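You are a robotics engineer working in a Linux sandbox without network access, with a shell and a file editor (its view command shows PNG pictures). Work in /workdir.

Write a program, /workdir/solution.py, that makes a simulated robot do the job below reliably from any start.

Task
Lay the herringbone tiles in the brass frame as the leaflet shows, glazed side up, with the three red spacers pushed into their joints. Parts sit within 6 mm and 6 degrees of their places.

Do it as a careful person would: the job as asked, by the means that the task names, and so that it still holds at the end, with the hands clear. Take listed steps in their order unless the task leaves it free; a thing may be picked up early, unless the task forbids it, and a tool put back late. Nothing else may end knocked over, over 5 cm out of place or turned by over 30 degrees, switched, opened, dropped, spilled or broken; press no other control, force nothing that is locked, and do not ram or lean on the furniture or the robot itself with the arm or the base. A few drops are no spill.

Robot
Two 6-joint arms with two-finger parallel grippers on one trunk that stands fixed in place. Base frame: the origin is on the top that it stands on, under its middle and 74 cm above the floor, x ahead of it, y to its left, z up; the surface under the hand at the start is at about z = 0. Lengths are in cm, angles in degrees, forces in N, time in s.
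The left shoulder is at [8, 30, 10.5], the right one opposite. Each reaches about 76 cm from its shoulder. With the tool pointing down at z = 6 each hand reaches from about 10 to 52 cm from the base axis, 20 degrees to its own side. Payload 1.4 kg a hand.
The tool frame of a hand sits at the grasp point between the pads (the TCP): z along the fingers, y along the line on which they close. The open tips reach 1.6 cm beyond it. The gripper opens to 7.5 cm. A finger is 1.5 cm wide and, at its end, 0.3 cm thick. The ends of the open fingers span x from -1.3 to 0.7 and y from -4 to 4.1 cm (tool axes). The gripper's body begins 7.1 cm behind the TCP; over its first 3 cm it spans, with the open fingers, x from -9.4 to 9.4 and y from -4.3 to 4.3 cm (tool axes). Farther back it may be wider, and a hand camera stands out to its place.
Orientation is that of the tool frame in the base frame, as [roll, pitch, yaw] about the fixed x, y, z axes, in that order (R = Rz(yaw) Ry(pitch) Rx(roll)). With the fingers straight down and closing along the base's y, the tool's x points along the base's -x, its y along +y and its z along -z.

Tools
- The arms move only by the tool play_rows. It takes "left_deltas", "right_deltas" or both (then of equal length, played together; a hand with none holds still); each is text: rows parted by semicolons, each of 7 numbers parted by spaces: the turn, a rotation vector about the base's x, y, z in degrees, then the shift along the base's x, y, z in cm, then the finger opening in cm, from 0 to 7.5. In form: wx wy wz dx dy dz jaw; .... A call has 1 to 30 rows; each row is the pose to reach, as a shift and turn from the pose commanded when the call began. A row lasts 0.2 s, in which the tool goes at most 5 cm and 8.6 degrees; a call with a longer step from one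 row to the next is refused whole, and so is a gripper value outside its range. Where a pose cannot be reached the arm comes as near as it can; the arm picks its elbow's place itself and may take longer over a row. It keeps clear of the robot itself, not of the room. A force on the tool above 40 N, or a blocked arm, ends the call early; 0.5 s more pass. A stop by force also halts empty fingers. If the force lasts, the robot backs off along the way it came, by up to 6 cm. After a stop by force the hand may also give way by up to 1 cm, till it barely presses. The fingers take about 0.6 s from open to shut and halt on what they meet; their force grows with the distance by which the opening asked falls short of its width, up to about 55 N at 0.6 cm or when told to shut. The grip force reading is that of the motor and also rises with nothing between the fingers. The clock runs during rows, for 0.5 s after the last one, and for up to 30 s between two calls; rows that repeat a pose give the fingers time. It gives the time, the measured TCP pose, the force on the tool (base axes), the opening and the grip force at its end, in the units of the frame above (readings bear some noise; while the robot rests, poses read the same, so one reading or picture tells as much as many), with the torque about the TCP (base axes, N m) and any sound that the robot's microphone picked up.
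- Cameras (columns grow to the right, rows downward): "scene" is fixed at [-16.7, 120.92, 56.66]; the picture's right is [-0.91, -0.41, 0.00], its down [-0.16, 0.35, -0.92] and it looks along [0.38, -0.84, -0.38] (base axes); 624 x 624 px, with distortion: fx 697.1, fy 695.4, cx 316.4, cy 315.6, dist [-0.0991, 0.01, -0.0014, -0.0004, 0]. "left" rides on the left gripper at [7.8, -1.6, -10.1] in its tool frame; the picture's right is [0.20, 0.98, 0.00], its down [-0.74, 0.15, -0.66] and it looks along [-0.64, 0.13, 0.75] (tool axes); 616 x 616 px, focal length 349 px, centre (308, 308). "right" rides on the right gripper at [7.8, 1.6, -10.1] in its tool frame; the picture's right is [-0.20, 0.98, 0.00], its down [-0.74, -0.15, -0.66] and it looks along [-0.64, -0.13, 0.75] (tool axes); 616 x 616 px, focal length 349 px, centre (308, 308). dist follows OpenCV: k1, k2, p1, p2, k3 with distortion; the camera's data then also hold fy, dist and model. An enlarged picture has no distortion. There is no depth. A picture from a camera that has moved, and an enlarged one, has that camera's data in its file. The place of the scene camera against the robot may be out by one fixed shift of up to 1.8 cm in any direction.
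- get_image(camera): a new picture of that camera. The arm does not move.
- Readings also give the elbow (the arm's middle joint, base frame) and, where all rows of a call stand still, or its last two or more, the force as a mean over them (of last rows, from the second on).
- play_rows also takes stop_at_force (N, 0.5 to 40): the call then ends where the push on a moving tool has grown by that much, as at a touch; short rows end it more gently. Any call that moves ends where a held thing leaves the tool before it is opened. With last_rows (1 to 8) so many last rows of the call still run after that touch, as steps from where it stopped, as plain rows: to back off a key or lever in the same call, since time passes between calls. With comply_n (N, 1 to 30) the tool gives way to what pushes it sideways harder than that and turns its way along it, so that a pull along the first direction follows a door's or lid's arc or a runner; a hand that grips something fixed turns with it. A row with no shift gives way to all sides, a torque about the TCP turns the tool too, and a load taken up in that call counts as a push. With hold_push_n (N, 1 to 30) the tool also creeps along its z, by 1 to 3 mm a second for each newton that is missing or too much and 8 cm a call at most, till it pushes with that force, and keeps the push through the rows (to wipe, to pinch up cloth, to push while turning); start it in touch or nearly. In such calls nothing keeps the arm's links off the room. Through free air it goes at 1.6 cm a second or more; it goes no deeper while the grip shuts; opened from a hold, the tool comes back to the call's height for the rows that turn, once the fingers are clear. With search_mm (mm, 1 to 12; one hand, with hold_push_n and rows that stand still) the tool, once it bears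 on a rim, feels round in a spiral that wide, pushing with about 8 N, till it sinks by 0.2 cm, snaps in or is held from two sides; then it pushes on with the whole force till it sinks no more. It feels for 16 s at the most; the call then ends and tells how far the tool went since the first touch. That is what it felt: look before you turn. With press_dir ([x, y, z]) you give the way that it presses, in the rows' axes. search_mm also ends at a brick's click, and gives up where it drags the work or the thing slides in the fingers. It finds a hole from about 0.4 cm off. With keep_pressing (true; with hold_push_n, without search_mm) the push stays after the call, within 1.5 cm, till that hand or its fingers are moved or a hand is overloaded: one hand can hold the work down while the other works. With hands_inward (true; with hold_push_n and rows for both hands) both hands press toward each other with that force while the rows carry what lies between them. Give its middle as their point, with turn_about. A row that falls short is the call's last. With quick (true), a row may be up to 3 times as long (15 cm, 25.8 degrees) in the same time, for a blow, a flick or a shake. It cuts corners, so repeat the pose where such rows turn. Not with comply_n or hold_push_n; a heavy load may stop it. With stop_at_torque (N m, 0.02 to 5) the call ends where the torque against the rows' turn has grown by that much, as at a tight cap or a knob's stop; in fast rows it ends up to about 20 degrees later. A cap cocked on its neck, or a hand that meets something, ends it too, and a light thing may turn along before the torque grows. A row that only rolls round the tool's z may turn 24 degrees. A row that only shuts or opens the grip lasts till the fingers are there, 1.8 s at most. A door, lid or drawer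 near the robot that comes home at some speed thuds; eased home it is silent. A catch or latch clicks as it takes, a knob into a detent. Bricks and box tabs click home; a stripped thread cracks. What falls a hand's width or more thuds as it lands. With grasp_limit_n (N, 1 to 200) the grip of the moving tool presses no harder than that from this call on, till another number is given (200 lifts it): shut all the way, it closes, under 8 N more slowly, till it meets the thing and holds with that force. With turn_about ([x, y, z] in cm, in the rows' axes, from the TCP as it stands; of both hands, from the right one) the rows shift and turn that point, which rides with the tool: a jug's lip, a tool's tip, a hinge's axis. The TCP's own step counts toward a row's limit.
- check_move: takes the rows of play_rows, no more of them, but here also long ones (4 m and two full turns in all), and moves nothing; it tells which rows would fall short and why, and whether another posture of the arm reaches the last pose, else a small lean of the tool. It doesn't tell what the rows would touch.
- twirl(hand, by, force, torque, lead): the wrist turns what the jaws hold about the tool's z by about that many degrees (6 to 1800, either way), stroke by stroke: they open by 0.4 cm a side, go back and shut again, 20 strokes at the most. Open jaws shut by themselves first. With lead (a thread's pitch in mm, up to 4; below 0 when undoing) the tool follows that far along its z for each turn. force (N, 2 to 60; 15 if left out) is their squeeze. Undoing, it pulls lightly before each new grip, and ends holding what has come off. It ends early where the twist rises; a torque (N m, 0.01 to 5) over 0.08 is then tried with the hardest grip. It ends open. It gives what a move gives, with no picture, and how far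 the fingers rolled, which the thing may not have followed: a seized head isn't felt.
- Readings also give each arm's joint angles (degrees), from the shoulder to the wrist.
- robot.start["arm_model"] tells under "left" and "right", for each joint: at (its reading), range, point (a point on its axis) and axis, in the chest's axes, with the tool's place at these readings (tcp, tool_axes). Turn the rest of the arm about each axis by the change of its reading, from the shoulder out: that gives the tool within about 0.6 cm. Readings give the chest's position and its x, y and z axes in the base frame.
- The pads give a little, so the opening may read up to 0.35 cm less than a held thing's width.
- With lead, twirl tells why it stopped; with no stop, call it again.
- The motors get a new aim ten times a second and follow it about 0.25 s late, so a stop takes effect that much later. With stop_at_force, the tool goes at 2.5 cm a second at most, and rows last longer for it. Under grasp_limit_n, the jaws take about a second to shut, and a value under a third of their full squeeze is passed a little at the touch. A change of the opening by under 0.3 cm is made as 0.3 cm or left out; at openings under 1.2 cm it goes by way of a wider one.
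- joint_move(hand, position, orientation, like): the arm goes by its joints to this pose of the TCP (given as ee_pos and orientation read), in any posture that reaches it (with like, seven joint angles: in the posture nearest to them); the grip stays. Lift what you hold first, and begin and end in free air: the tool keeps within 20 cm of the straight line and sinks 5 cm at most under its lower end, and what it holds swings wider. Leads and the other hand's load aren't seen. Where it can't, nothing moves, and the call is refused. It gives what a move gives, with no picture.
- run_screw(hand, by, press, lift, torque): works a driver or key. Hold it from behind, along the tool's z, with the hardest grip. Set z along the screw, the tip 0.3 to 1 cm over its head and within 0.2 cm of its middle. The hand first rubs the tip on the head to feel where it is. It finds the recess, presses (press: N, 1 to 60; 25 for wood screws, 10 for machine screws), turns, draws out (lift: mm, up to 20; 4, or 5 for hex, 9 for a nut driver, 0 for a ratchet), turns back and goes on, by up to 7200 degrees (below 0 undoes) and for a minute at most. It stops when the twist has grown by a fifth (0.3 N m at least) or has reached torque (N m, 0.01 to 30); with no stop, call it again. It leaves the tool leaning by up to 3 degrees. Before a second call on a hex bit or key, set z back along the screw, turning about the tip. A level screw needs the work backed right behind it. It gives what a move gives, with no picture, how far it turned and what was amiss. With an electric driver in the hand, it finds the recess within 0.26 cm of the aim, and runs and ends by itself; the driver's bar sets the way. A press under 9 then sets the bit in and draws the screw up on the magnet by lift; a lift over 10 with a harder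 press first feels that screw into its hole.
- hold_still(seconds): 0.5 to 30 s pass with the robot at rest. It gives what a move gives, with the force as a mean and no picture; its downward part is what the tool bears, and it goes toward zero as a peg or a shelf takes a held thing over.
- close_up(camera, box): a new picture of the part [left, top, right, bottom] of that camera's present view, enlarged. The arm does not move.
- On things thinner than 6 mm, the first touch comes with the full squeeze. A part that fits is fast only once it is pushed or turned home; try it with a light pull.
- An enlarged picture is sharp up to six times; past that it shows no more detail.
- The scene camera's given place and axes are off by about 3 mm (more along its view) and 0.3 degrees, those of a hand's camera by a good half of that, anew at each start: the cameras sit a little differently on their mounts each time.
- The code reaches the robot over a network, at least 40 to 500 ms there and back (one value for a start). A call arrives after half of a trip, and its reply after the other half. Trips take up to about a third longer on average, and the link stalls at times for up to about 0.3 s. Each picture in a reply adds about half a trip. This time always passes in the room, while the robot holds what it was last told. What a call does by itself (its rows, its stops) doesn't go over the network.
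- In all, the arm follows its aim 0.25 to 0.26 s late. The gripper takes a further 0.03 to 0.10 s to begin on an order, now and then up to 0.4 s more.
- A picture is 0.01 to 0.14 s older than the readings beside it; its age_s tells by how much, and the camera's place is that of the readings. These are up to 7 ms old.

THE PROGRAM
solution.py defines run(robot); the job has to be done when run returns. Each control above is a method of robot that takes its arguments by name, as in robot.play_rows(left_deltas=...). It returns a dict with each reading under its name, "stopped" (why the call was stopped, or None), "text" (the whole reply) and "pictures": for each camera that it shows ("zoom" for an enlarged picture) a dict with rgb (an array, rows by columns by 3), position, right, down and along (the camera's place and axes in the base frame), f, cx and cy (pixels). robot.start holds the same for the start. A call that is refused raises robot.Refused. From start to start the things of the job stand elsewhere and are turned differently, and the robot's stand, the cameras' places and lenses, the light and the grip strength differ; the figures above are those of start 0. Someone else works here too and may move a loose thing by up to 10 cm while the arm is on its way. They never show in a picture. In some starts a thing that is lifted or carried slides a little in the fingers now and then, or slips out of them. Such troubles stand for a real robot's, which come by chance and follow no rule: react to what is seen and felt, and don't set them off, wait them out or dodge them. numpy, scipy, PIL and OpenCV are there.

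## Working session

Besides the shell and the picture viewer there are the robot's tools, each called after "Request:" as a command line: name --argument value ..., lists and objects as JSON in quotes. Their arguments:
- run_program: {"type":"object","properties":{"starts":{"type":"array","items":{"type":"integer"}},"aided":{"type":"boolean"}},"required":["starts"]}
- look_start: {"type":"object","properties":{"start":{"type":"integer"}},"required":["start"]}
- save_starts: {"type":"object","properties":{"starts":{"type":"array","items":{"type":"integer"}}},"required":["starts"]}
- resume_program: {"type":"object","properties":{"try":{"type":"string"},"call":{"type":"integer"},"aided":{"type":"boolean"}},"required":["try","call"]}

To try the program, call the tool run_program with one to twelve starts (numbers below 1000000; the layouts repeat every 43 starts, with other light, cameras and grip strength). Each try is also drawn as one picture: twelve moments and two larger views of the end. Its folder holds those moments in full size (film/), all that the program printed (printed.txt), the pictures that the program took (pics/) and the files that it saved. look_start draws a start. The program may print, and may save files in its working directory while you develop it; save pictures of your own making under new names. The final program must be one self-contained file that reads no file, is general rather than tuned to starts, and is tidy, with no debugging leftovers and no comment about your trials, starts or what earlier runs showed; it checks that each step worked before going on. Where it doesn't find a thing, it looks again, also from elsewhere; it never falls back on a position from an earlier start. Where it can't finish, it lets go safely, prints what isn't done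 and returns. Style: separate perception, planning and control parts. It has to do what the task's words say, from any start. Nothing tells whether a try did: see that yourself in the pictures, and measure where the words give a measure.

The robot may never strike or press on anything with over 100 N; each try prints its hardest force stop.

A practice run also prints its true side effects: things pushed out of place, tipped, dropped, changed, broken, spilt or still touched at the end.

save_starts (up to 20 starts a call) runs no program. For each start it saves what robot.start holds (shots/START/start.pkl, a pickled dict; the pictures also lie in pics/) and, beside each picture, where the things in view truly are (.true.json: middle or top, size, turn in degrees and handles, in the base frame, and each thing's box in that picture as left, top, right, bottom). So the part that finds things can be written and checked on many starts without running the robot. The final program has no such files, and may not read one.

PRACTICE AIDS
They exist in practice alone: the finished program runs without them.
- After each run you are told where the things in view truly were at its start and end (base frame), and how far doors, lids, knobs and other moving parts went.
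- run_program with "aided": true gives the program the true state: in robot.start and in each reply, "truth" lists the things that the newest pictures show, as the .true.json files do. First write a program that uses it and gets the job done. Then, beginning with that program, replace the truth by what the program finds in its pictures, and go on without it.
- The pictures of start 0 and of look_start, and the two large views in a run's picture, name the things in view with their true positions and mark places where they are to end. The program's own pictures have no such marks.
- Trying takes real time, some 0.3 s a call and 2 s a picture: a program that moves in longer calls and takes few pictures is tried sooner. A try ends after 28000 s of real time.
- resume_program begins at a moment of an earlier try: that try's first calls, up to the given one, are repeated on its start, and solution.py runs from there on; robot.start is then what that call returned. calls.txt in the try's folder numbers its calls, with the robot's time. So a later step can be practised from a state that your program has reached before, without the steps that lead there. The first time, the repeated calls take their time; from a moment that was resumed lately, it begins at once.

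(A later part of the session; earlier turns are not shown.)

```bash
cd /workdir; cat src/pa_job.py; cat dev/hooks.py
```

```text
# ======================================================================================
# The job
# ======================================================================================

# Azimuth, radius, height, yaw, lean and finger opening of the survey's viewpoints.
SURVEY = [(0, 29, 16, 0, 0, WIDE_OPEN), (-20, 24, 22, -30, 20, 0.3), (-40, 24, 22, -30, 20, 0.3),
          (-80, 14, 19, 30, 20, 0.3), (-100, 10, 16, -30, 20, 0.3), (-30, 12, 13, 0, 0, 0.3),
          (0, 14, 19, 30, 20, WIDE_OPEN), (20, 24, 22, 0, 20, WIDE_OPEN), (40, 18, 22, 0, 20, WIDE_OPEN),
          (*PARK, 0.3)]


class Scout:
    """Looking: the first survey, a closer look at a thing, and the search for missing ones."""

    def __init__(self, rig, hands):
        self.rig, self.hands, self.world = rig, hands, rig.world
        self.surveys = 0

    def survey(self):
        """Maps the table from a round of viewpoints; a later round looks from a little aside."""
        def visit(arm, stop):
            with suppress(Setback):
                arm.follow(sweep(arm.side, arm.q, joint_angles(arm.side, polar_pose(arm.side, *stop[:5]))), stop[5])

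        aside = np.array([8, 0, 1, 12, 0, 0]) * (0, 1, -1)[self.surveys % 3]
        stops = [SURVEY[0]] + [stop + aside for stop in SURVEY[1:-1]] + [SURVEY[-1]]
        if not self.surveys:
            for stop in (stops[0], stops[-1]):
                visit(self.rig.arms["right"], stop)
        self.surveys += 1
        pictures = []
        for arm in self.rig.arms.values():
            for stop in stops:
                visit(arm, stop)
                pictures.append(self.rig.picture(arm))
            arm.optics.calibrate(pictures[-len(stops):])
            arm.parked = True
        if not self.world.survey(pictures):
            raise Setback("the brass frame doesn't show")

    def go_to_view(self, points, eyes):
        """Takes an arm to where it sees some points, away from the camera places in eyes."""
        favourite = next((side for side, arm in self.rig.arms.items() if not arm.parked), None)
        for side, pose in itertools.islice(viewpoints(self.rig.rooms(), points, eyes, favourite), 4):
            arm = self.rig.arms[side]
            if self.rig.way_to(arm, pose) is not None:
                eyes.append((pose @ arm.optics.mount).p)
                self.rig.travel(arm, pose, WIDE_OPEN)
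                return arm
        return None

    def look_at(self, thing):
        """Measures a thing from up to a few viewpoints; it leaves the map if that fails."""
        eyes = []
        while len(eyes) < 3 and thing in self.world.things:
            points = (thing.pose.apply(thing.face(0)) if isinstance(thing, Tile)
                      else thing.middle + grid(*[[-1.3, 1.3]] * 3))
            arm = self.go_to_view(points, eyes)
            if arm is None:
                break
            if self.hands.inspect(arm, thing):
                return
        if thing in self.world.things:
            self.world.lose(thing, thing.middle)
            self.world.decoys += [thing.middle] * isinstance(thing, Spacer)
        raise Setback(f"the {thing} doesn't show where it was")

    def check(self, arm, thing):
        """Measures a thing, if possible from where an arm is."""
        if not self.hands.inspect(arm, thing):
            self.look_at(thing)

    def search(self, reach=np.inf):
        """Looks at one more part of the table, near the last loss; tells whether one was left."""
        world = self.world
        for box in world.fixtures + ROBOT_BOXES:
            world.unseen &= box.distance(TABLE_CELLS) > 1.5
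        start = world.frame.pose.p if world.lost_at is None else world.lost_at
        left = np.flatnonzero(world.unseen & (norm((TABLE_CELLS - start)[:, :2]) < reach))
        if not len(left):
            return False
        cells = TABLE_CELLS[left]
        around = norm(cells[:, None] - cells) < 7
        chosen = around[np.argmin(norm(cells - start) - 0.7 * around.sum(1))]
        world.unseen[left[chosen]] = False
        if arm := self.go_to_view(cells[chosen], []):
            self.rig.look(arm)
        note("search", cells[chosen].mean(0), arm and arm.side, world.unseen.sum())  #DEV
        return True

    def review(self, things):
        """Measures the parts of the panel anew."""
        eyes, unseen = [], list(things)
        while len(eyes) < 2 and (arm := self.go_to_view(np.array([thing.middle for thing in things]), eyes)):
            seen = self.rig.look(arm)[1]
            unseen = [thing for thing in unseen if thing not in seen
                      or (isinstance(thing, Spacer) and not self.hands.inspect(arm, thing))]
            if not unseen:
                break
        for thing in unseen:
            self.look_at(thing)


class Job:
    """Decides from the map what is to be done next, till the panel is complete."""
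    MOST_STEPS, MOST_SETBACKS, MOST_IDLE_MOVES, MOST_SURVEYS, MOST_SEARCHES, MOST_NUDGES = 300, 45, 36, 3, 3, 5
    # The cost of a transfer from which on it is better to slide the tile to a handier place first.
    AWKWARD = 18

    def __init__(self, robot):
        self.world = World()
        self.rig = Rig(robot, self.world)
        self.hands = Hands(self.rig)
        self.scout = Scout(self.rig, self.hands)
        self.panel = Panel(self.world)
        self.nudges, self.dead_ends = Counter(), []
        self.searches, self.reviewed, self.trouble = 1, False, None
        self.fewest_empty, self.idle_moves = np.inf, 0

    def run(self):
        setbacks = 0
        for _ in range(self.MOST_STEPS):
            self.rig.aim = None
            try:
                if not self.step():
                    break
            except Setback as setback:
                note("SETBACK", setback)  #DEV
                self.trouble, self.reviewed, setbacks = setback, False, setbacks + 1
                self.world.failures += [self.rig.aim] if self.rig.aim else []
                self.recover()
                if setbacks > self.MOST_SETBACKS:
                    break
        self.stand_clear()
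        print(self.report())

    def step(self):
        """Does the next thing that the panel needs; tells whether there was anything to do."""
        world, panel = self.world, self.panel
        if not world.surveyed:
            if self.scout.surveys >= self.MOST_SURVEYS:
                return False
            self.scout.survey()
            return True
        panel.take_stock()
        places, reviewed, self.reviewed = panel.empty(SLOTS + JUNCTIONS), self.reviewed, False
        if len(places) < self.fewest_empty:
            self.fewest_empty, self.idle_moves = len(places), 0
        if self.idle_moves > self.MOST_IDLE_MOVES:
            self.trouble = "the parts are being moved about without progress"
            return False
        if holding := [arm for arm in self.rig.arms.values() if arm.held]:
            self.put_away(holding[0])
        elif too_few(world.things) and world.lost_at is not None and self.scout.search(reach=15):
            pass
        elif nudge := self.next_nudge(places):
            self.nudge(*nudge)
        elif places:
            return self.fill(places[0])
        elif not reviewed:
            self.scout.review([thing for thing in world.things if thing not in self.loose()])
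            self.reviewed = True
        else:
            return False
        return True

    def recover(self):
        """Gets the hands off the table after a setback, and notes what has left their grip."""
        for arm in [arm for arm in self.rig.arms.values() if not arm.parked]:
            with suppress(Setback):
                arm.ease_off()
            with suppress(Setback):
                if arm.held:
                    arm.set_jaw(0.0)
                if arm.held and not self.hands.fits(arm.gap, arm.held, arm.hold):
                    self.hands.abandon(arm)
            with suppress(Setback):
                if arm.tool.p[2] < 7:
                    self.hands.withdraw(arm)

    def stand_clear(self):
        """Empties the hands and takes them away from the work."""
        for arm in self.rig.arms.values():
            with suppress(Setback):
                if arm.held:
                    self.put_away(arm)
            with suppress(Setback):
                if arm.held:
                    self.hands.lower_and_leave(arm)
        for arm in self.rig.arms.values():
            with suppress(Setback):
                self.rig.park(arm)

    def report(self):
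        if not self.world.surveyed:
            return "Not done: the brass frame wasn't found, so nothing is laid."
        self.panel.take_stock()
        gaps = [f"the {place.colour if isinstance(place, Slot) else 'spacer'}{' tile' * isinstance(place, Slot)}"
                f" at row {place.row}, column {place.column}" for place in self.panel.empty(SLOTS + JUNCTIONS)]
        if not gaps:
            return "Done: the ten tiles are laid and the three spacers are in their joints."
        return f"Not done: {'; '.join(gaps)}. Last trouble: {self.trouble}."

    def next_nudge(self, places):
        """A tile that lies crooked, has just missed its place or is in the next part's way; and its place."""
        panel = self.panel
        wanted = [(tile, tile.slot) for tile in self.world.tiles
                  if tile.slot and panel.empty(SLOTS) and panel.crooked(tile)]
        for place in places[:1]:
            wanted += [(tile, place) for tile in self.world.tiles if not tile.slot and panel.near(tile, place, 2.0, 15)]
            wanted += [(tile, tile.slot) for tile in panel.hindrances(place)]
        return next(((tile, slot) for tile, slot in wanted if self.nudges[slot] < self.MOST_NUDGES), None)

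    def nudge(self, tile, slot):
        self.nudges[slot] += 1
        goal = self.panel.goal_like(slot, tile.pose)
        target = tile.pose.nudged(tile.pose.step_to(goal) * [1, 1, 0, 0, 0, 1])
        slide = plan_slide(self.rig.rooms([tile]), tile, [target], [0.0])
        note("NUDGE", tile, self.panel.offset(tile, slot), tile.pose.step_to(goal), slide and slide.cost)  #DEV
        if slide:
            self.slide(tile, slide, lambda: self.panel.goal(slot), fine=True)
            self.world.failures += [self.rig.aim] * (self.nudges[slot] > 1)
        note("nudged", self.panel.offset(tile, slot))  #DEV

    def slide(self, tile, slide, goal, fine):
        """Carries out a slide, unless a last look shows that the tile has been moved."""
        arm, before = self.rig.arms[slide.side], tile.pose
        self.idle_moves += 1
        self.rig.hover(arm, tile.pose @ slide.touch, slide.opening)
        if not self.hands.inspect(arm, tile):
            self.scout.look_at(tile)
            self.rig.hover(arm, tile.pose @ slide.touch, slide.opening)
        if norm(tile.pose.p - before.p) > 1.0:
            return
        aim = self.rig.aim
        if slide.opening == SLIDE_OPENING:
            self.hands.slide(arm, tile, slide.touch, goal, fine)
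        else:
            self.hands.drag(arm, tile, slide.touch, slide.opening, slide.target.p - before.p)
        self.scout.check(arm, tile)
        note("slid", tile.pose.p - before.p, "of", slide.target.p - before.p, "turn", wrap(tile.pose.yaw - before.yaw, 90))  #DEV
        moved = norm(tile.aligned(before).apply(tile.face()) - before.apply(tile.face())).max()
        if moved < 0.4 * norm(slide.target.p - before.p):
            self.world.failures.append(aim)

    def loose(self):
        return [thing for thing in self.world.things if not (thing.slot if isinstance(thing, Tile) else thing.junction)]

    def place_for(self, thing):
        """The first empty place that a thing would suit."""
        places = [slot for slot in SLOTS if thing.like(slot)] if isinstance(thing, Tile) else JUNCTIONS
        return (self.panel.empty(places) or places)[0]

    def fill(self, place):
        """Makes one move towards filling a place, clearing the frame of stray things first."""
        suited = [thing for thing in self.loose() if self.place_for(thing) == place]
        strays = [thing for thing in self.loose() if self.panel.over_frame(thing)]
        moves = ([(stray, stray in suited and len(strays) == 1)
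                  for stray in sorted(strays, key=lambda thing: -thing.middle[2])]
                 or [(thing, True) for thing in sorted(suited, key=self.effort)])
        if not moves and not self.scout.search():
            self.trouble = f"not found: {', '.join(too_few(self.world.things))}"
            self.world.unseen[:], self.world.decoys = True, []
            self.searches += 1
        elif moves and not any(self.advance(*move) for move in moves):
            self.nudges.clear()
            self.panel.put_off[place] += 1
            self.scout.look_at(moves[0][0])
            raise Setback(f"there is no way to take the {moves[0][0]}")
        return self.searches <= self.MOST_SEARCHES

    def effort(self, thing):
        """How hard it looks to bring a thing to its place."""
        doubt = 9 / thing.sightings + 10 * len(self.resting_on(thing))
        if isinstance(thing, Spacer) and not thing.measured:
            return doubt + 8 + norm(thing.middle - self.world.frame.pose.p) / 10
        plan = self.plan(thing, True)
        return doubt + (plan.cost if plan else 40)

    def resting_on(self, thing):
        """The loose things that lie on a tile or lean on it."""
        if isinstance(thing, Spacer):
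            return []
        column = Box(thing.pose @ Pose([0, 0, 0.5]), thing.half + [0, 0, 1.05])
        gaps = {other: column.distance(other.pose.apply(other.hull)).min() for other in self.loose() if other is not thing}
        return [other for other, gap in gaps.items()
                if (gap < 0.15 and other.pose.p[2] > thing.pose.p[2] + 0.25 if isinstance(other, Tile)
                    else gap < (0.15 if other.measured else 0.6))]

    def plan(self, thing, final, inertia=1):
        goals = self.panel.goals(self.place_for(thing))
        return plan_transfer(self.world, self.rig.rooms([thing]), thing, Stance(self.rig.angles, inertia), goals, final)

    def advance(self, thing, final, helped=()):
        """Makes one move of a thing, or of another one that hinders it; tells whether there was one."""
        def make_way(others):
            return any(self.advance(other, False, (*helped, thing)) for other in others if other not in helped)

        if isinstance(thing, Spacer) and not thing.measured:
            self.scout.look_at(thing)
            return True
        if (burdens := self.resting_on(thing)) and (make_way(burdens) or self.fetch(thing)):
            return True
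        if plan := self.plan(thing, final):
            if plan.cost < self.AWKWARD or not self.fetch(thing):
                self.transfer(thing, plan, final)
            return True
        distances = {other: norm(other.middle - thing.middle) for other in self.loose() if other not in [thing, *burdens]}
        near = [other for other in sorted(distances, key=distances.get) if distances[other] < 14 and len(helped) < 2]
        return self.fetch(thing) or make_way(near)

    def fetch(self, thing):
        """Slides a tile to where it is easier to take; tells whether there was a way to."""
        if isinstance(thing, Spacer):
            return False
        self.dead_ends.append(thing.pose)
        if slide := plan_fetch(self.rig.rooms([thing]), thing, self.dead_ends):
            note("FETCH", thing, thing.pose.p, slide.target.p, slide.opening, slide.cost, (thing.pose @ slide.touch).R[:, 2])  #DEV
            self.slide(thing, slide, lambda: Pose(slide.target.p, thing.pose.R), fine=False)
        return bool(slide)

    def transfer(self, thing, plan, final):
        """Takes a thing up, after a last look from above it, and carries out the plan for it."""
        for inertia in (1, 3, 12, 40):
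            arm, burdens = self.rig.arms[plan.hold.side], self.resting_on(thing)
            self.rig.hover(arm, thing.pose @ plan.hold.grasp, plan.hold.opening)
            self.scout.check(arm, thing)
            if len(self.resting_on(thing)) > len(burdens) or not (plan := self.plan(thing, final, inertia)):
                return
            note("plan", thing, thing.pose.p, round(thing.pose.tilt), plan.hold.side, plan.hold[2:], plan.final, plan.target.p, round(plan.cost, 1))  #DEV
            shift, turn = arm.error((thing.pose @ plan.hold.grasp).raised(HOVER))
            if plan.hold.side == arm.side and norm(shift) < 2.5 and norm(turn) < 16:
                break
        else:
            raise Setback(f"the {thing} couldn't be approached")
        place = self.place_for(thing)
        self.idle_moves += 1
        if self.idle_moves > 5 and not plan.final:
            self.world.failures.append(self.rig.aim)
        self.hands.pick(arm, thing, plan.hold)
        if plan.final:
            fit = self.hands.lay if isinstance(thing, Tile) else self.hands.insert
            fit(arm, plan.target, lambda: self.panel.goal_like(place, plan.target))
            del self.nudges[place]
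        else:
            self.hands.set_aside(arm, plan.target)
        self.scout.check(arm, thing)
        note("PLACED" if plan.final else "STAGED", thing, self.panel.offset(thing, place) if plan.final else (thing.pose.p, thing.pose.tilt))  #DEV

    def put_away(self, arm):
        """Sets down a thing that is still in the hand after a setback."""
        thing = arm.held
        self.hands.look_holding(arm)
        holds = [arm.hold._replace(grasp=thing.pose.inverse) if arm.hold.opening == ROUGH_OPENING
                 else present_hold(arm.side, thing, arm.hold.opening)]
        plan = staged_transfer(self.world, self.rig.rooms(), thing, holds, self.panel.goals(self.place_for(thing)))
        if plan:
            self.hands.set_aside(arm, plan.target)
        else:
            self.hands.lower_and_leave(arm)
        self.scout.check(arm, thing)
        note("PUT AWAY", thing, thing.pose.p, thing.pose.tilt)  #DEV


def run(robot):
    Job(robot).run()


# ---- development hooks ----
import io as _io, zlib as _zlib, pickle as _pickle, traceback as _traceback, time as _time
np.set_printoptions(precision=2, suppress=True, linewidth=220)
_LOG, _NOTES = [], []
def note(*a):
    line = "[%d p%d] " % (len(_LOG), sum(l[0] in ("get_image", "close_up") for l in _LOG)) + " ".join(
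        " ".join(str(np.round(v, 2)) for v in x) if isinstance(x, tuple) else str(x) for x in a)
    _NOTES.append(line)
    if globals().get("VERBOSE"): print(line)
def _strip(r):
    r = {k: v for k, v in r.items() if k != "text"}
    if "pictures" in r: r["pictures"] = {c: {k: v for k, v in p.items() if k != "rgb"} for c, p in r["pictures"].items()}
    return r
class _Logged:
    def __init__(self, robot):
        self.robot, self.start, self.Refused = robot, robot.start, robot.Refused
    def __getattr__(self, name):
        def call(**kw):
            try: r = getattr(self.robot, name)(**kw)
            except self.Refused as e:
                _LOG.append((name, kw, {"refused": str(e)})); note("REFUSED", e); raise
            _LOG.append((name, kw, _strip(r)))
            return r
        return call
class _Pickler(_pickle.Pickler):
    def persistent_id(self, obj):
        if isinstance(obj, type) and globals().get(obj.__name__) is obj and obj.__module__ == Job.__module__: return obj.__name__
        if isinstance(obj, _Logged): return "robot"
_SNAPS, _step = [], Job.step
def _snap_step(self):
    if isinstance(self.rig.robot, _Logged):
        f = _io.BytesIO(); _Pickler(f).dump(self); _SNAPS.append((len(_LOG), _zlib.compress(f.getvalue(), 1)))
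    note("STEP", len(_SNAPS) - 1)
    return _step(self)
Job.step = _snap_step
_run = run
def run(robot):
    t = _time.process_time()
    try: globals().get("experiment", _run)(_Logged(robot))
    except Exception: note("CRASH", _traceback.format_exc()[-1500:]); print(_NOTES[-1][-400:])
    finally:
        if "truth" in robot.start: _Logged(robot).get_image(camera="scene")
        _pickle.dump((_strip(robot.start), _LOG), open("log.pkl", "wb")); _pickle.dump(_SNAPS, open("snaps.pkl", "wb")); open("notes.txt", "w").write("\n".join(_NOTES) + "\n")
        print("calls", len(_LOG), "pictures", sum(l[0] in ("get_image", "close_up") for l in _LOG), "cpu", round(_time.process_time() - t), "setbacks", sum("SETBACK" in n for n in _NOTES), "nudges", sum("NUDGE" in n for n in _NOTES))
```

```bash
cd /workdir; cat src/p5_world.py
```

```text
# ======================================================================================
# Perception: the map of the table
# ======================================================================================

View = namedtuple("View", "picture tool camera")
ARROW_CORNERS = np.vstack([grid([10.6], [-2.9, 2.9], [BOARD_TOP]), grid([13.0], [-1.0, 1.0], [BOARD_TOP])])
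TABLE_CELLS = grid(np.arange(-9, 67, 3.0), np.arange(-75, 76, 3.0), [1.0])
TABLE_CELLS = TABLE_CELLS[norm(np.abs(TABLE_CELLS[:, :2]) - shoulder("left")[:2]) < 64]


class World:
    """Everything that the pictures have shown so far."""
    SAME_TILE = 22.0

    def __init__(self):
        self.belief = Belief()
        self.frame = None
        self.fixtures, self.spacers, self.decoys = [], [], []
        self.table = None
        self.surveyed = False
        self.unseen = np.ones(len(TABLE_CELLS), bool)
        self.lost_at = None
        self.failures = []

    @property
    def tiles(self):
        return [body for body in self.belief.bodies if isinstance(body, Tile)]

    @property
    def things(self):
        return self.tiles + self.spacers

    def obstacles(self, without=()):
        things = [thing for thing in self.belief.bodies + self.spacers if thing not in without]
        return self.fixtures + [box for thing in things for box in thing.boxes()]

    @property
    def floor(self):
        """The low fixed things on which a part may lie."""
        boxes = self.fixtures + (self.frame.boxes() if self.frame else [])
        return [box for box in boxes if box.corners[:, 2].max() < 4]

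    @property
    def board(self):
        return self.frame.boxes()[-1:] if self.frame else []

    def ground(self, point):
        """The height of whatever a spacer would stand on at a place."""
        return heights(self.floor + [box for tile in self.tiles for box in tile.boxes()], point)

    def take_off(self, thing):
        if thing in self.spacers:
            self.spacers.remove(thing)
        elif thing in self.tiles:
            self.belief.remove(thing)

    def lose(self, thing, point):
        """Notes that a thing is no longer where it was, but likely near a point."""
        self.take_off(thing)
        self.lost_at = point
        self.unseen |= norm(TABLE_CELLS[:, :2] - point[:2]) < 15

    def put_on(self, thing, doubt=(0.5, 5.0)):
        """Enters a thing that has been let go at its pose, give or take a shift and a turn."""
        if isinstance(thing, Spacer):
            self.spacers.append(thing)
            return
        thing.pose = flat_pose(*thing.pose.p[:2], TILE_THICK + heights(self.board, thing.pose.p), thing.pose.yaw)
        thing.settled = False
        for neighbour in self.tiles:
            self.belief.loosen(neighbour, spread(0.05, 0.5, 0, 0) * (norm(neighbour.pose.p - thing.pose.p) < 11))
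        self.belief.add(thing, spread(*doubt))

    def disturb(self, thing, doubt=(0.5, 5.0)):
        """Notes that a thing has been touched."""
        if thing in self.spacers:
            thing.measured = False
        elif thing in self.tiles:
            self.take_off(thing)
            self.put_on(thing, doubt)

    def survey(self, pictures):
        """Builds the map from pictures of the whole table; tells whether the frame is in it."""
        self.belief, self.frame, self.fixtures, self.spacers = Belief(), None, [], []
        for picture in pictures:
            self.digest(picture)
        if not self.find_large_things([self.predict(picture) for picture in pictures]):
            return False
        self.belief = Belief(self.belief.calibration)
        self.belief.add(self.frame, spread(2.0, 3.0))
        for picture in pictures + pictures:
            self.digest(picture)
        self.find_large_things([self.predict(picture) for picture in pictures])
        corners = np.vstack([box.corners for box in self.obstacles(self.spacers)] + [np.zeros((1, 3))])
        self.table = cv2.convexHull(corners[:, :2].astype(np.float32))
        for tile in self.tiles:
            self.belief.loosen(tile, spread(0.1, 1.0, 0, 0))
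        self.surveyed = True
        return True

    def find_large_things(self, views):
        if self.frame is None:
            pose, score = find_large_thing(views, FRAME_LOOK, [])
            if score < 0.35:
                return False
            turns = [pose @ Pose(R=about_z(yaw)) for yaw in (0.0, 90.0, -90.0, 180.0)]
            self.frame = Frame(max(turns, key=lambda turned: sum(red_at(view, turned.apply(ARROW)) for view in views)))
        known = self.frame.boxes(margin=0.3) + [box for tile in self.tiles if tile.sightings > 1 for box in tile.boxes()]
        self.fixtures = []
        for look, boxes, least in ((LEAFLET_LOOK, LEAFLET_BOXES, 0.4), (CARTON_LOOK, CARTON_BOXES, 0.4),
                                   (RACK_LOOK, RACK_BOXES, 0.18)):
            pose, score = find_large_thing(views, look, known + self.fixtures,
                                           self.frame.pose.p if look is RACK_LOOK else None)
            if score > least:
                self.fixtures += [Box(pose @ box.pose, box.half) for box in boxes]
        return True

    def predict(self, picture):
        return view_of(picture, self.belief.calibration[picture.side].true_pose(picture.q))

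    def digest(self, picture, held=None):
        """Brings the map up to date with a picture; gives its view and the things seen in it."""
        guess = self.predict(picture)
        carried = held.boxes(guess.tool @ held.pose, 0.15) if held else []
        blockers = self.fixtures + carried
        bodies = self.belief.bodies
        near = [body for body, doubt in zip(bodies, self.belief.doubts(picture.side, picture.q, bodies))
                if (doubt < 1.3 or body is self.frame) and in_sight(guess, body)]
        steps, fitted, pinned, result = self.fit(guess, [body for body in near if body.settled], {}, blockers)
        view = view_of(picture, guess.tool.nudged(steps.get(None, np.zeros(6))))
        fresh = [tile for tile in near if not tile.settled and self.bring_to_rest(view, tile, fitted, blockers)]
        astray = [tile for tile in near if tile not in fitted + fresh + [self.frame] and not stays(view, tile, blockers)]
        wanted = too_few([tile for tile in self.tiles if tile not in astray] + [held])
        new = self.discover(view, fitted + fresh, steps, blockers, wanted)
        if fresh + new:
            steps, fitted, pinned, result = self.fit(guess, fitted + fresh + new, steps, blockers)
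        view = view_of(picture, guess.tool.nudged(steps.get(None, np.zeros(6))))
        before = self.frame.pose if self.frame else None
        if result:
            self.belief.absorb(*result)
        for tile in new:
            if tile not in fitted:
                self.belief.remove(tile)
        twins = self.merge_twins(fitted, [tile for tile in new if tile in fitted])
        fitted, seen = ([twins.get(body, body) for body in group] for group in (fitted, pinned))
        for body in seen:
            body.sightings, body.misses, body.settled = body.sightings + 1, 0, True
        self.forget_missing(view, [body for body in near if body not in fitted], fitted, blockers)
        if self.frame:
            self.note_coverage(view, blockers)
            self.drift(self.frame.pose @ before.inverse)
            seen += self.note_spacers(view, held.boxes(view.tool @ held.pose, 0.4) if held else [])
        return view, seen

    def note_coverage(self, view, blockers):
        around = TABLE_CELLS[:, None] + grid([-3.5, 0, 3.5], [-3.5, 0, 3.5], [0])
        pixels, depth = view.camera.project(around)
        shown = (sample(view.picture.clear.astype(np.uint8), pixels, 0) * (depth > 2)).all(1)
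        for box in blockers:
            shown &= ~box.hides(view.camera.pose.p, TABLE_CELLS + UP)
        self.unseen &= ~(shown & plain_view(view.camera, TABLE_CELLS))

    def drift(self, move):
        """Keeps the things outside the filter in their places relative to the frame."""
        for thing in self.fixtures + self.spacers:
            thing.pose = move @ thing.pose

    def fit(self, view, bodies, steps, blockers):
        """Fits bodies to a picture.

        Gives their steps, those that it agrees with, those that it pins down and the filter's update.
        """
        picture = view.picture
        while bodies:
            link, covariance = self.belief.relate(picture.side, picture.q, bodies)
            start = np.concatenate([steps.get(part, np.zeros(6)) for part in [None] + bodies])
            fit = fit_edges(picture, view.tool, bodies, covariance, start, REACHES, picture.clear, blockers)
            found = dict(zip([None] + bodies, fit.step.reshape(-1, 6)))
            camera = picture.camera(view.tool.nudged(found[None]))
            verdicts = {body: body.judge(support, picture, camera, body.pose.nudged(found[body]), blockers)
                        for body, support in zip(bodies, fit.support)}
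            if all(verdict.agrees for verdict in verdicts.values()):
                pinned = [body for body in bodies if verdicts[body].pinned]
                return found, bodies, pinned, (link, covariance, fit.step, fit.covariance)
            bodies = [body for body in bodies if verdicts[body].agrees]
        return {}, [], [], None

    def bring_to_rest(self, view, tile, seen, blockers):
        """Sets a new or touched tile to the way that it lies in a view; tells whether there is one."""
        twins = [old for old in self.tiles if old not in seen and old.like(tile)
                 and norm((old.pose.p - tile.pose.p)[:2]) < 2]
        supports = [box for other in self.tiles if other not in twins for box in other.boxes()]
        pose = find_rest(view, tile, self.board, supports + self.floor[:-1], blockers,
                         not any(old.slot for old in twins if old is not tile))
        if pose is not None:
            tile.pose = pose
            self.belief.loosen(tile, spread(0.2, 1.0, 0.3, 3.0) * (pose.tilt > 1))
        return pose is not None

    def discover(self, view, seen, steps, blockers, wanted):
        """Adds the tiles that seem to lie where the picture has colour that nothing explains.

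        In the frame, where neighbours can look like one tile, only the wanted kinds are sought.
        """
        picture, camera, colours = view.picture, view.camera, view.picture.colours
        explained = [box for body in seen if body is not self.frame
                     for box in body.boxes(body.pose.nudged(steps.get(body, np.zeros(6))), 0.1)]
        unknown = covered(view, explained + blockers) | ~picture.clear | grow(colours["red"], 2)
        board = covered(view, self.frame.boxes(margin=0.2) if self.frame else [])
        masks = {"teal": colours["teal"], "white": np.where(board, colours["bright"], colours["white"])}

        def face_level(pixel):
            return TILE_THICK + heights(self.board, camera.on_level(pixel, LAID_TOP))

        new = []
        for colour, mask in masks.items():
            for tile in find_tiles(camera, colour, mask, unknown, face_level):
                raised = tile.pose.p[2] > TILE_THICK + 0.1
                if not on_table(tile.pose.p) or (raised and not (self.surveyed and str(tile) in wanted)):
                    continue
                if not plain_view(camera, tile.pose.p) and any(
                        old.sightings > 1 and not old.like(tile) and overlap(old, tile) for old in self.tiles):
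                    continue
                if raised or wood_around(picture, camera, tile, unknown | board) > (0.3 if self.frame else 0.75):
                    self.belief.add(tile, spread(8.0, 30.0))
                    if not self.surveyed or (self.bring_to_rest(view, tile, seen + new, blockers) and not any(
                            old.slot and not old.like(tile) and overlap(tile, old) for old in self.tiles)):
                        new.append(tile)
                    else:
                        self.belief.remove(tile)
        return new

    def merge_twins(self, seen, new):
        """Joins newly found tiles with the known ones that they are; gives the known one for each."""
        twins = {}
        while True:
            pairs = [(self.belief.surprise(old, tile), old, tile) for tile in new if tile not in twins
                     for old in self.tiles if old.like(tile) and old not in [*seen, *twins.values()]]
            surprise, old, tile = min(pairs, key=lambda pair: pair[0], default=(np.inf, None, None))
            if surprise > self.SAME_TILE:
                return twins
            self.belief.merge(old, tile)
            twins[tile] = old

    def forget_missing(self, view, unseen, seen, blockers):
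        """Drops tiles from the map whose place the pictures show to be bare, or taken by another."""
        others = blockers + [box for body in seen for box in body.boxes()]
        for tile in [body for body in unseen if body is not self.frame and plain_view(view.camera, body.pose.p)]:
            shown, share = colour_share(view.picture, view.camera, tile, tile.pose, tile.colour, others)
            if shown > 0.5 and share < 0.4:
                bare = colour_share(view.picture, view.camera, tile, tile.pose, "wood", others)[1] > 0.5
                tile.misses += 3 if bare else 1
            if tile.misses >= 3:
                self.lose(tile, tile.pose.p)
        for tile in [tile for tile in self.tiles if tile not in seen]:
            if any(overlap(tile, other) or (tile.like(other) and norm(tile.pose.p - other.pose.p) < 1.0)
                   for other in seen if other is not self.frame):
                self.belief.remove(tile)

    def arrow(self, view):
        mask = np.zeros(view.picture.raw.shape[:2], np.uint8)
        fill_hull(mask, view.camera, self.frame.pose.apply(ARROW_CORNERS))
        return grow(mask, 2)

    def note_spacers(self, view, carried):
        """Follows the red blobs that have a spacer's size; gives the spacers that show."""
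        picture, camera = view.picture, view.camera
        unknown = ~picture.clear | covered(view, carried) | self.arrow(view)
        seen = []
        for blob in blobs(picture.colours["red"] & ~unknown, 14):
            centre = blob.mean(0)
            middle = camera.on_level(centre, 1.5 + self.ground(camera.on_level(centre, 2.6)))
            distance, depth = norm(middle - camera.pose.p), camera.project(middle)[1]
            area = len(blob) * depth ** 3 / distance / camera.f ** 2
            if not (1.5 < area < 11 and on_table(middle) and camera.elevation(middle) > 13):
                continue
            if any(box.hides(camera.pose.p, middle) for box in self.fixtures) or any(
                    norm(decoy - middle) < 2.5 for decoy in self.decoys):
                continue
            misses = {spacer: norm(np.cross(spacer.middle - camera.pose.p, camera.rays(centre)))
                      for spacer in self.spacers if spacer not in seen and norm(spacer.middle - middle) < 5}
            spacer = min(misses, key=misses.get, default=None)
            if spacer is None or misses[spacer] > 1.9:
                spacer = Spacer(Pose(middle - Spacer.MIDDLE))
                self.spacers.append(spacer)
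            spacer.sighted(middle, min(area, 5.0) ** 2 / distance ** 4)
            seen.append(spacer)
        for spacer in [spacer for spacer in self.spacers if spacer not in seen]:
            if self.shows_empty(view, spacer.middle, unknown):
                self.lose(spacer, spacer.middle)
        return seen

    def shows_empty(self, view, middle, unknown):
        """Whether a place is in plain view with nothing red about it."""
        points = middle + grid(*[[-0.9, 0, 0.9]] * 3)
        pixels, depth = view.camera.project(points)
        return (depth.min() > 2 and depth.max() < 50 and view.camera.elevation(middle) > 20
                and sample((~unknown).astype(np.uint8), pixels, 0).all()
                and not any(box.hides(view.camera.pose.p, middle + UP * 0.5) for box in self.fixtures)
                and sample(view.picture.colours["red"].astype(np.uint8), pixels, 0).mean() < 0.1)

    def measure_spacer(self, spacer, view):
        """Finds a resting spacer's full pose in an enlarged view; tells whether it is one."""
        sight = SpacerSight(view.picture, view.camera, spacer.middle, ~view.picture.clear | self.arrow(view))
        if not sight.shown:
            return False
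        cost, pose = sight.refine(spacer.pose, 10) if spacer.turn_known else (np.inf, None)
        if cost > Spacer.GOOD_FIT:
            cost, pose = sight.search()
        if cost > Spacer.FAIR_FIT or not -0.8 < pose.apply(spacer.hull)[:, 2].min() < 3.2:
            return False
        spacer.pose, spacer.measured, spacer.turn_known = pose, True, len(sight.mark) > 10
        return True


def view_of(picture, tool):
    return View(picture, tool, picture.camera(tool))


def covered(view, boxes):
    """The part of a view that some boxes take up."""
    mask = np.zeros(view.picture.raw.shape[:2], np.uint8)
    for box in boxes:
        fill_hull(mask, view.camera, box.corners)
    return mask > 0


def red_at(view, point):
    pixels, depth = view.camera.project(point + grid([-0.6, 0, 0.6], [-0.6, 0, 0.6], [0]))
    return (sample(view.picture.colours["red"].astype(np.uint8), pixels, 0) * (depth > 2)).mean()


def on_table(point):
    """Whether a place lies in the work area that the two arms share out."""
    return -12 < point[0] < 75 and abs(point[1]) < 82


def plain_view(camera, point):
    """Whether a place is seen near and steeply enough that glare doesn't change its colour."""
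    return (camera.elevation(point) > 27) & (norm(point - camera.pose.p) < 50)


def stays(view, tile, blockers):
    """Whether a tile whose edges don't show may be taken to lie where it lay."""
    shown, share = colour_share(view.picture, view.camera, tile, tile.pose, tile.colour, blockers)
    return tile.settled and (shown < 0.3 or (bool(tile.slot) and share > 0.85))


def too_few(things):
    """The kinds of parts of which there are too few among some things."""
    parts = [str(Tile(slot.colour, slot.long, None)) for slot in SLOTS] + ["spacer"] * len(JUNCTIONS)
    return sorted(Counter(parts) - Counter(map(str, things)))


def overlap(tile, other):
    return (other.boxes()[0].distance(tile.pose.apply(tile.face() - UP * TILE_THICK / 2)) < -0.3).any()


def in_sight(view, body):
    pixels, depth = view.camera.project(body.pose.apply(body.edges().points[::4]))
    inside = (depth > 2) & (pixels > 0).all(1) & (pixels < len(view.picture.raw)).all(1)
    return inside.sum() > 3 and view.camera.elevation(body.pose.p) > 14 and norm(body.pose.p - view.camera.pose.p) < 75


def wood_around(picture, camera, tile, unknown):
    """The share of bare table among what shows around a tile."""
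    border = tile.edges()
    pixels = camera.project(tile.pose.apply(border.points + 1.6 * border.outward - UP * TILE_THICK))[0]
    shown = sample((~unknown).astype(np.uint8), pixels, 0) > 0
    return sample(picture.colours["wood"].astype(np.uint8), pixels[shown], 0).mean() if shown.any() else 0.0


def measure_held_tile(picture, tile):
    """Finds how a tile sits between the fingers; its pose is in the tool's axes."""
    covariance = np.diag(np.r_[[1e-3] * 6, 0.6, 0.08, 0.3, 1.5, 6.0, 1.5] ** 2)
    starts = np.vstack([[[0, 0, 0], [0.4, -0.15, -9], [-0.4, 0.15, 9]], grid([0, -1, 1], [0, 0.5], [-10, 10, -22, 22, 0])])
    best_share, best_step = 0.65, None
    for k, ((x, z, pitch), reaches) in enumerate(itertools.product(starts, ((0.19, 0.19, 0.1), (0.6, 0.3, 0.16, 0.1)))):
        fit = fit_edges(picture, Pose(), [tile], covariance, np.r_[np.zeros(6), x, 0, z, 0, pitch, 0], reaches, True)
        moved = norm(fit.step[6:9]) > 0.2 or abs(fit.step[10]) > 3
        share = fit.support[0].share * (fit.support[0].sides.min() >= 4) - 0.055 * moved
        if share > best_share:
            best_share, best_step = share, fit.step[6:]
        if best_share > (0.88 if k < 5 else 0.74):
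            break
    if best_step is not None:
        tile.pose = tile.pose.nudged(best_step)
    return best_step is not None


def measure_held_spacer(picture, spacer):
    """Finds how a spacer sits between the fingers, from an enlarged picture."""
    sight = SpacerSight(picture, picture.camera(Pose()), spacer.middle, picture.fingers)
    if not sight.shown:
        return False
    cost, pose = sight.refine(spacer.pose, 10, sure=(0.25, 10.0)) if spacer.turn_known else (np.inf, None)
    if cost > Spacer.GOOD_FIT:
        cost, pose = min((cost, pose), sight.search(), key=lambda rated: rated[0])
    if cost > Spacer.FAIR_FIT:
        return False
    spacer.pose, spacer.measured, spacer.turn_known = pose, True, len(sight.mark) > 10
    return True
```

```bash
cd /workdir; cat dev/t50.py; cat dev/synth.py; cat dev/score.py; cat dev/rp.py; diff <(cat src_v18/p6_clearance.py) src/p6_clearance.py | head -60
```

```text
import sys
from rp import *
np.set_printoptions(precision=1,suppress=True,linewidth=200)
def pose(r,s): return Pose(r[s+'_ee_pos'],Rotation.from_euler('xyz',r[s+'_orientation'],degrees=True).as_matrix())
run=int(sys.argv[1])
for st in map(int,sys.argv[2:]):
    start,L=pickle.load(open(rundir((run,st))+'/log.pkl','rb')); cmd={s:pose(start,s) for s in SIGN}; n=0; last=None
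    for k,(name,kw,r) in enumerate(L):
        if name!='play_rows' or 'refused' in r: continue
        s='left' if 'left_deltas' in kw else 'right'; c0=cmd[s]
        v=np.array(kw[s+'_deltas'].split(';')[-1].split(),float); cmd[s]=cmd[s].nudged(np.r_[v[3:6],v[:3]])
        key=[x for x in r if 'out of reach' in x]
        if r['stopped'] or key:
            q=joint_angles(s,pose(r,s))
            if last is None or np.abs(q-last).max()>3: print(st,k,s,'from',joint_angles(s,c0),'want',joint_angles(s,cmd[s]),cmd[s].p,'got',q,pose(r,s).p,'\n      ',(r['stopped'] or '')[:150],[str(r[x])[:160] for x in key])
            last=q; cmd[s]=pose(r,s)
from ds import *
import time
def world(st):
    T=things(st); w=World(); g={t['name']:t for t in T}
    c=g.get('thinset carton'); l=g.get('leaflet')
    if c: fx,fy=c['centre'][0]-32,c['centre'][1]-46
    elif l: fx,fy=35,round((l['centre'][1]+7)/5)*5
    else: fx,fy=35,25
    fy={1:25,2:25}.get(st,fy)
    w.frame=Frame(flat_pose(fx,fy,0,0)); w.belief.add(w.frame,spread(.1,.1))
    def put(p,B): w.fixtures+=[Box(p@b.pose,b.half) for b in B]
    put(flat_pose(fx+13.8,fy+25.6,0,0),RACK_BOXES)
    if l: put(flat_pose(*l['centre'][:2],0,l['yaw']+90)@Pose([-9.65,0,0]),LEAFLET_BOXES)
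    if c: put(flat_pose(*c['centre'][:2],0,8)@Pose([-5.5,0,0]),CARTON_BOXES)
    for t in T:
        if t['name'].endswith(' tile'):
            b=Tile(t['name'].split()[1],t['name'].startswith('long'),flat_pose(*t['centre'][:2],1.1,t['yaw'])); w.belief.add(b,spread(.1,.1))
        if 'spacer' in t['name']:
            R=about_z(t['yaw'])@about_y(-t['tilt'] if t['tilt']>3 else 0.)
            s=Spacer(Pose(np.array(t['centre'])-R[:,2]*.6,R)); s.measured=s.turn_known=True
            low=s.pose.apply(np.vstack(Spacer.BODY))[:,2].min()
            if t['centre'][2]<1.3: s.pose=s.pose.raised(-low)
            w.spacers.append(s)
    corners=np.vstack([b.corners for b in w.obstacles(w.spacers)]+[np.zeros((1,3))]); w.table=cv2.convexHull(corners[:,:2].astype(np.float32))
    return w
PARKQ={s:joint_angles(s,polar_pose(s,*PARK)) for s in SIGN}
def rooms(w,th): return {s:Room(s,w,[th]) for s in SIGN}
def slot_goals(w,slot):
    g=w.frame.pose@cell_pose(slot.row,slot.column,LAID_TOP,slot.yaw)
    return [g@Pose(R=about_z(float(y))) for y in range(0,360,180 if slot.long else 90)]
def routes(w,th,tr):
    side=tr.hold.side; h=(th.pose@tr.hold.grasp).raised(HOVER); R=Room(side,w); o=''
    if R.route(PARKQ[side],h,2.0) is None: o+='[noway in %s]'%th.pose.p[:2].round()
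    q=R.calibration.angles_for(h); R=Room(side,w,[th])
    load=np.vstack([b.corners for b in th.boxes(tr.hold.grasp.inverse)])
    t=(tr.target@tr.hold.grasp).raised(HOVER)
    if R.route(q,t,4.8 if isinstance(th,Tile) else 1.6,load) is None: o+='[noway carry %s]'%th.pose.p[:2].round()
    if R.route(R.calibration.angles_for(t),tool_pose(side,PARKQ[side]),2.0) is None: o+='[noway park]'
    return o
if __name__=='__main__':
  import sys
  for st in range(*map(int,sys.argv[1:3])):
    w=world(st); DE=[]; out=[]; t0=time.time(); sp=w.spacers; w.spacers=[]
    for slot in SLOTS:
        C=[t for t in w.tiles if not t.slot and (t.colour,t.long)==(slot.colour,slot.long)]
        if not C: continue
        G=slot_goals(w,slot); th=min(C,key=lambda t:norm(t.pose.p-G[0].p)); s=''
        for k in range(6):
            R=rooms(w,th); tr=plan_transfer(w,R,th,Stance(PARKQ,1),G)
            if tr is None:
                DE.append(th.pose); sl=plan_fetch(R,th,DE)
                if sl: s+='%s(r%.0f,%s,d%.0f,l%.0f,c%.1f)'%('T' if sl.opening>6 else 'K' if sl.opening>3 else 'F',norm((th.pose.p-shoulder(sl.side))[:2]),str(th)[0],norm(sl.target.p-th.pose.p),180-(th.pose@sl.touch).tilt,abs((th.pose@sl.touch).R[:,1]@unit(sl.target.p-th.pose.p))); tt=sl.touch.apply(UP*TIP); asd=np.sign(tt[0])*3.3*(sl.opening==RAKE_OPENING and abs(tt[0])>3 and abs(unit(th.pose.local(sl.target.p))[1])>.9); s+='~'*bool(asd); th.pose=list(shoved(th,(sl.target.p-th.pose.p)[None],asd))[-1][0]; continue
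                s+='NONE(%s %s y%.0f)'%(th,th.pose.p[:2].round(),th.pose.yaw); th.pose=G[0]; break
            s+='%s%d'%(tr.hold.side[0],tr.hold.lean)+routes(w,th,tr); th.pose=flat_pose(*tr.target.p[:2],LAID_TOP if tr.final else 1.1,tr.target.yaw)
            if tr.final: break
        th.slot=slot; out.append(s)
    w.spacers=sp
    for th,j in zip(sp,JUNCTIONS):
        G=[w.frame.pose@cell_pose(j.row,j.column,LAID_TOP,j.yaw)]; s='S%d:'%th.pose.tilt
        if th.pose.p[2]>1.5: th.pose=G[0]; continue
        for k in range(5):
            R=rooms(w,th); tr=plan_transfer(w,R,th,Stance(PARKQ,1),G)
            if tr is None: s+='NONE(%s)'%th.pose.p.round(); break
            s+='%s%d%s'%(tr.hold.side[0],tr.hold.lean,'R'*(tr.hold.opening==ROUGH_OPENING))+routes(w,th,tr)
            if tr.final: break
            th.pose=toppled(th,tr.target); s+='>%d,'%th.pose.tilt
        th.pose=G[0]; out.append(s)
    print(st,' '.join(out),'%.0fs'%(time.time()-t0),flush=True)
"""score.py run [starts]: true outcome of aided runs, and a compact summary"""
from lg import *
import sol, re
from sol import SLOTS, JUNCTIONS, cell_pose, LAID_TOP, wrap
run=int(sys.argv[1]); dirs=sorted(glob.glob('/workdir/runs/%03d_start*'%run),key=lambda d:int(d.split('start')[-1]))
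if sys.argv[2:]: dirs=[d for d in dirs if d.split('start')[-1] in sys.argv[2:]]
for d in dirs:
    try: st,L=log(d)
    except Exception as e: print(d,'no log'); continue
    N=open(d+'/notes.txt').read().split('\n'); t=[l[2]['time_s'] for l in L if 'time_s' in l[2]][-1]
    head='%s t=%.0f calls %d pics %d nudges %d staged %d fetch %d search %d pecks %d'%(d.split('/')[-1],t,len(L),sum(l[0] in('get_image','close_up') for l in L),sum('NUDGE' in n for n in N),sum('STAGED' in n for n in N),sum('FETCH' in n for n in N),sum('] search' in n for n in N),sum('insert: down -0.3' in n for n in N))
    last={}
    for r in [st]+[l[2] for l in L]:
        for x in r.get('truth',[]): last[x['name']]=x
    if last:
        tiles=[x for x in last.values() if x['name'].endswith(' tile') or re.search(r' tile \d+$',x['name']) or ('tile' in x['name'] and ('teal' in x['name'] or 'white' in x['name']))]
        T={}
        for r in [l[2] for l in L if 'truth' in l[2]][-12:][::-1]:
            for x in r['truth']:
                if ('teal' in x['name'] or 'white' in x['name'] or ('spacer' in x['name'] and 'rack' not in x['name'])) and not any(np.linalg.norm(np.array(x['centre'])-y['centre'])<1.5 and y['name']==x['name'] for y in T.values()): T[len(T)]=x
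        c=last.get('thinset carton'); P=np.array([x['centre'] for x in T.values() if 'spacer' not in x['name'] and abs(x['centre'][2]-1.85)<.1])
        first=next((x for r in [st]+[l[2] for l in L] for x in r.get('truth',[]) if x['name']=='thinset carton'),None)
        f=np.array([first['centre'][0]-32,first['centre'][1]-46,0]) if first else None
        if f is not None:
            W=[]
            for p in SLOTS+JUNCTIONS:
                g=cell_pose(p.row,p.column,0,p.yaw).p+f; tile=p in SLOTS
                C=[x for x in T.values() if (p.colour in x['name'] and x['name'].startswith('long')==p.long if tile else 'spacer' in x['name'])]
                x=min(C,key=lambda x:np.linalg.norm((np.array(x['centre'])-g)[:2]),default=None)
                if x is None: W.append((99,99,99,99)); continue
                W.append((np.linalg.norm((np.array(x['centre'])-g)[:2]),abs(wrap(x['yaw']-p.yaw,(180 if p.long else 90) if tile else 90)),x['tilt'],x['centre'][2]))
            W=np.array(W); ok=(W[:,0]<.6)&(W[:,1]<6)&(W[:,2]<6)
            head+='\n    %s tiles %d (max %.2f cm %.1f deg) spacers %d (max %.2f cm %.1f deg tilt %.0f z %s)'%('OK  ' if ok.all() else 'FAIL',ok[:10].sum(),W[:10,0].max(),W[:10,1].max(),ok[10:].sum(),W[10:,0].max(),W[10:,1].max(),W[10:,2].max(),W[10:,3])
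    print(head)
    S=[n.replace('SETBACK ','')[:150] for n in N if 'SETBACK' in n or 'CRASH' in n]
    for n in S[:10]: print('     ',n)
    if len(S)>10: print('      ... %d in all'%len(S))
"""Offline replay of a logged run: the program gets the logged replies in order."""
import pickle, glob, cv2, sys
import sol
from sol import *
from lg import rundir, mont
class End(BaseException): pass
class Replay:
    class Refused(Exception): pass
    def __init__(self, run, stop=None):
        self.dir = d = rundir(run); self.start, self.log = pickle.load(open(d + '/log.pkl', 'rb'))
        self.files = [f for f in sorted(glob.glob(d + '/pics/*.png'), key=lambda f: int(f.split('/')[-1].split('_')[0])) if not f.split('/')[-1].startswith('000')]
        self.k, self.n, self.stop = 0, 0, stop
        self.index = {}; n = 0
        for k, l in enumerate(self.log):
            for cam in l[2].get('pictures', {}) if l[0] in ('get_image', 'close_up') else []:
                self.index[k] = n; n += 1
    def rgb(self, k):
        return cv2.imread(self.files[self.index[k]])[:, :, ::-1].copy()
    def __getattr__(self, name):
        def call(**kw):
            if self.k >= len(self.log) or self.k == self.stop: raise End('end')
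            n, okw, r = self.log[self.k]
            if n != name: raise End('mismatch at %d: %s vs %s' % (self.k, n, name))
            r = dict(r)
            if self.k in self.index:
                r['pictures'] = {c: dict(p, rgb=self.rgb(self.k)) for c, p in r['pictures'].items()}
            self.k += 1; sol._LOG.append((n, okw, None))
            if 'refused' in r: raise Replay.Refused(r['refused'])
            return r
        return call
def replay(run, stop=None, verbose=False):
    sol._LOG.clear(); sol._NOTES.clear(); sol.VERBOSE = verbose
    r = Replay(run, stop); job = Job(r)
    try: job.run()
    except End as e: print('replay:', e, 'at call', r.k)
    except Setback as e: print('setback', e, 'at call', r.k)
    return job, r
def picture_at(job, r, k):
    """The picture of logged call k with the readings before it."""
    side = r.log[k][1]['camera']; data = dict(next(iter(r.log[k][2]['pictures'].values())), rgb=r.rgb(k))
    last = next(l[2] for l in r.log[k::-1] if 'left_ee_pos' in l[2])
    ang = {s: joint_angles(s, Pose(last[s + '_ee_pos'], Rotation.from_euler('xyz', last[s + '_orientation'], degrees=True).as_matrix())) for s in SIGN}
    return Picture(data, job.rig.arms[side].optics, ang, last[side + '_finger_gap'])

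import io, zlib
def snapshot(run, step):
    """The job as it was at a step, with a replaying robot set to that moment."""
    r = Replay(run); k, blob = pickle.load(open(r.dir + '/snaps.pkl', 'rb'))[step]
    class U(pickle.Unpickler):
        def persistent_load(self, name): return r if name == 'robot' else getattr(sol, name)
    job = U(io.BytesIO(zlib.decompress(blob))).load(); r.k = k
    sol._LOG[:] = r.log[:k]; sol._NOTES.clear()
    return job, r
def resume(run, step, stop=None, verbose=True):
    job, r = snapshot(run, step); r.stop = stop; sol.VERBOSE = verbose
    try: job.step()
    except End as e: print('replay:', e, 'at call', r.k)
    except Setback as e: print('setback', e, 'at call', r.k)
    return job, r
6,7c6,12
< ROBOT_BOXES = [Box(Pose([-1.0, 0, 20]), (5.8, 5.0, 20))] + [
<     Box(Pose([4.6, 30.0 * sign, 3.0]), (5.0, 10.6, 3.0)) for sign in SIGN.values()]
---
> # The trunk's round foot, its mount, the mast and the head; then each arm's plate and base.
> ROBOT_BOXES = (
>     [Box(flat_pose(-0.5, 0, 2.3, yaw), (5.2, 2.15, 2.3)) for yaw in (0.0, 45.0, 90.0, 135.0)]
>     + [Box(Pose([-0.5, 0, 5.5]), (3.8, 3.6, 5.5)), Box(Pose([-6.2, 0, 24], about_y(-24.0)), (2.5, 2.3, 17.0)),
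>        Box(Pose([-12, 0, 52]), (10, 6, 14))]
>     + [Box(Pose([5.3, 30.0 * sign, half[2]]), half)
>        for sign in SIGN.values() for half in ((4.0, 10.2, 0.4), (4.3, 4.2, 3.0))])
9a15,20
> # Azimuth, radius, height, yaw and lean of a parked hand.
> PARK = (60, 11, 15, 25, 10)
> 
> 
> def park_angles(side):
>     return joint_angles(side, polar_pose(side, *PARK))
25a37,42
> def arm_boxes(side, q):
>     """Boxes for an arm, from its turret to its gripper."""
>     return ([Box(Pose(centre), [0.8 * radius] * 3) for centre, radius in zip(*arm_balls(side, q))]
>             + [Box(tool_pose(side, q) @ Pose([0.3, 0, -6.0]), (10.5, 5.0, 8.0))])
> 
> 
27c44
<     """The free space for one arm: its calibration and what stands in its way."""
---
>     """The free space for one arm; the other one counts as parked unless its angles are given."""
29c46
<     def __init__(self, side, world, angles, without=()):
---
>     def __init__(self, side, world, without=(), other_angles=None):
33,36c50
<         other = next(name for name in SIGN if name != side)
<         hand = Box(tool_pose(other, angles[other]) @ Pose([0.3, 0, -6.0]), (10.5, 5.0, 8.0))
<         self.other_arm = [hand] + [Box(Pose(centre), [0.8 * radius] * 3)
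<                                    for centre, radius in zip(*arm_balls(other, angles[other]))]
---
>         self.other_arm = arm_boxes(OTHER[side], park_angles(OTHER[side]) if other_angles is None else other_angles)
46c60
<     def clearance(self, poses, gap, load=None, with_other_arm=False):
---
>     def clearance(self, poses, gap, load=None):
56c70
<         for box in self.boxes + self.other_arm * with_other_arm:
---
>         for box in self.boxes + self.other_arm:
74c88
<         tight = self.clearance(ends, gap, load, True) - 0.15
---
>         tight = self.clearance(ends, gap, load) - 0.15
81c95
<             spare = self.clearance(poses, gap, load, True)
---
>             spare = self.clearance(poses, gap, load)
156,158c170,173
<         tall = [box for box in rooms[side].boxes if box.corners[:, 2].max() > 6]
<         if (not any(box.hides(eye, points).mean() > 0.3 for box in tall)
<                 and rooms[side].clearance(Pose.stack([pose]), WIDE_OPEN)[0] > 1.5):
```

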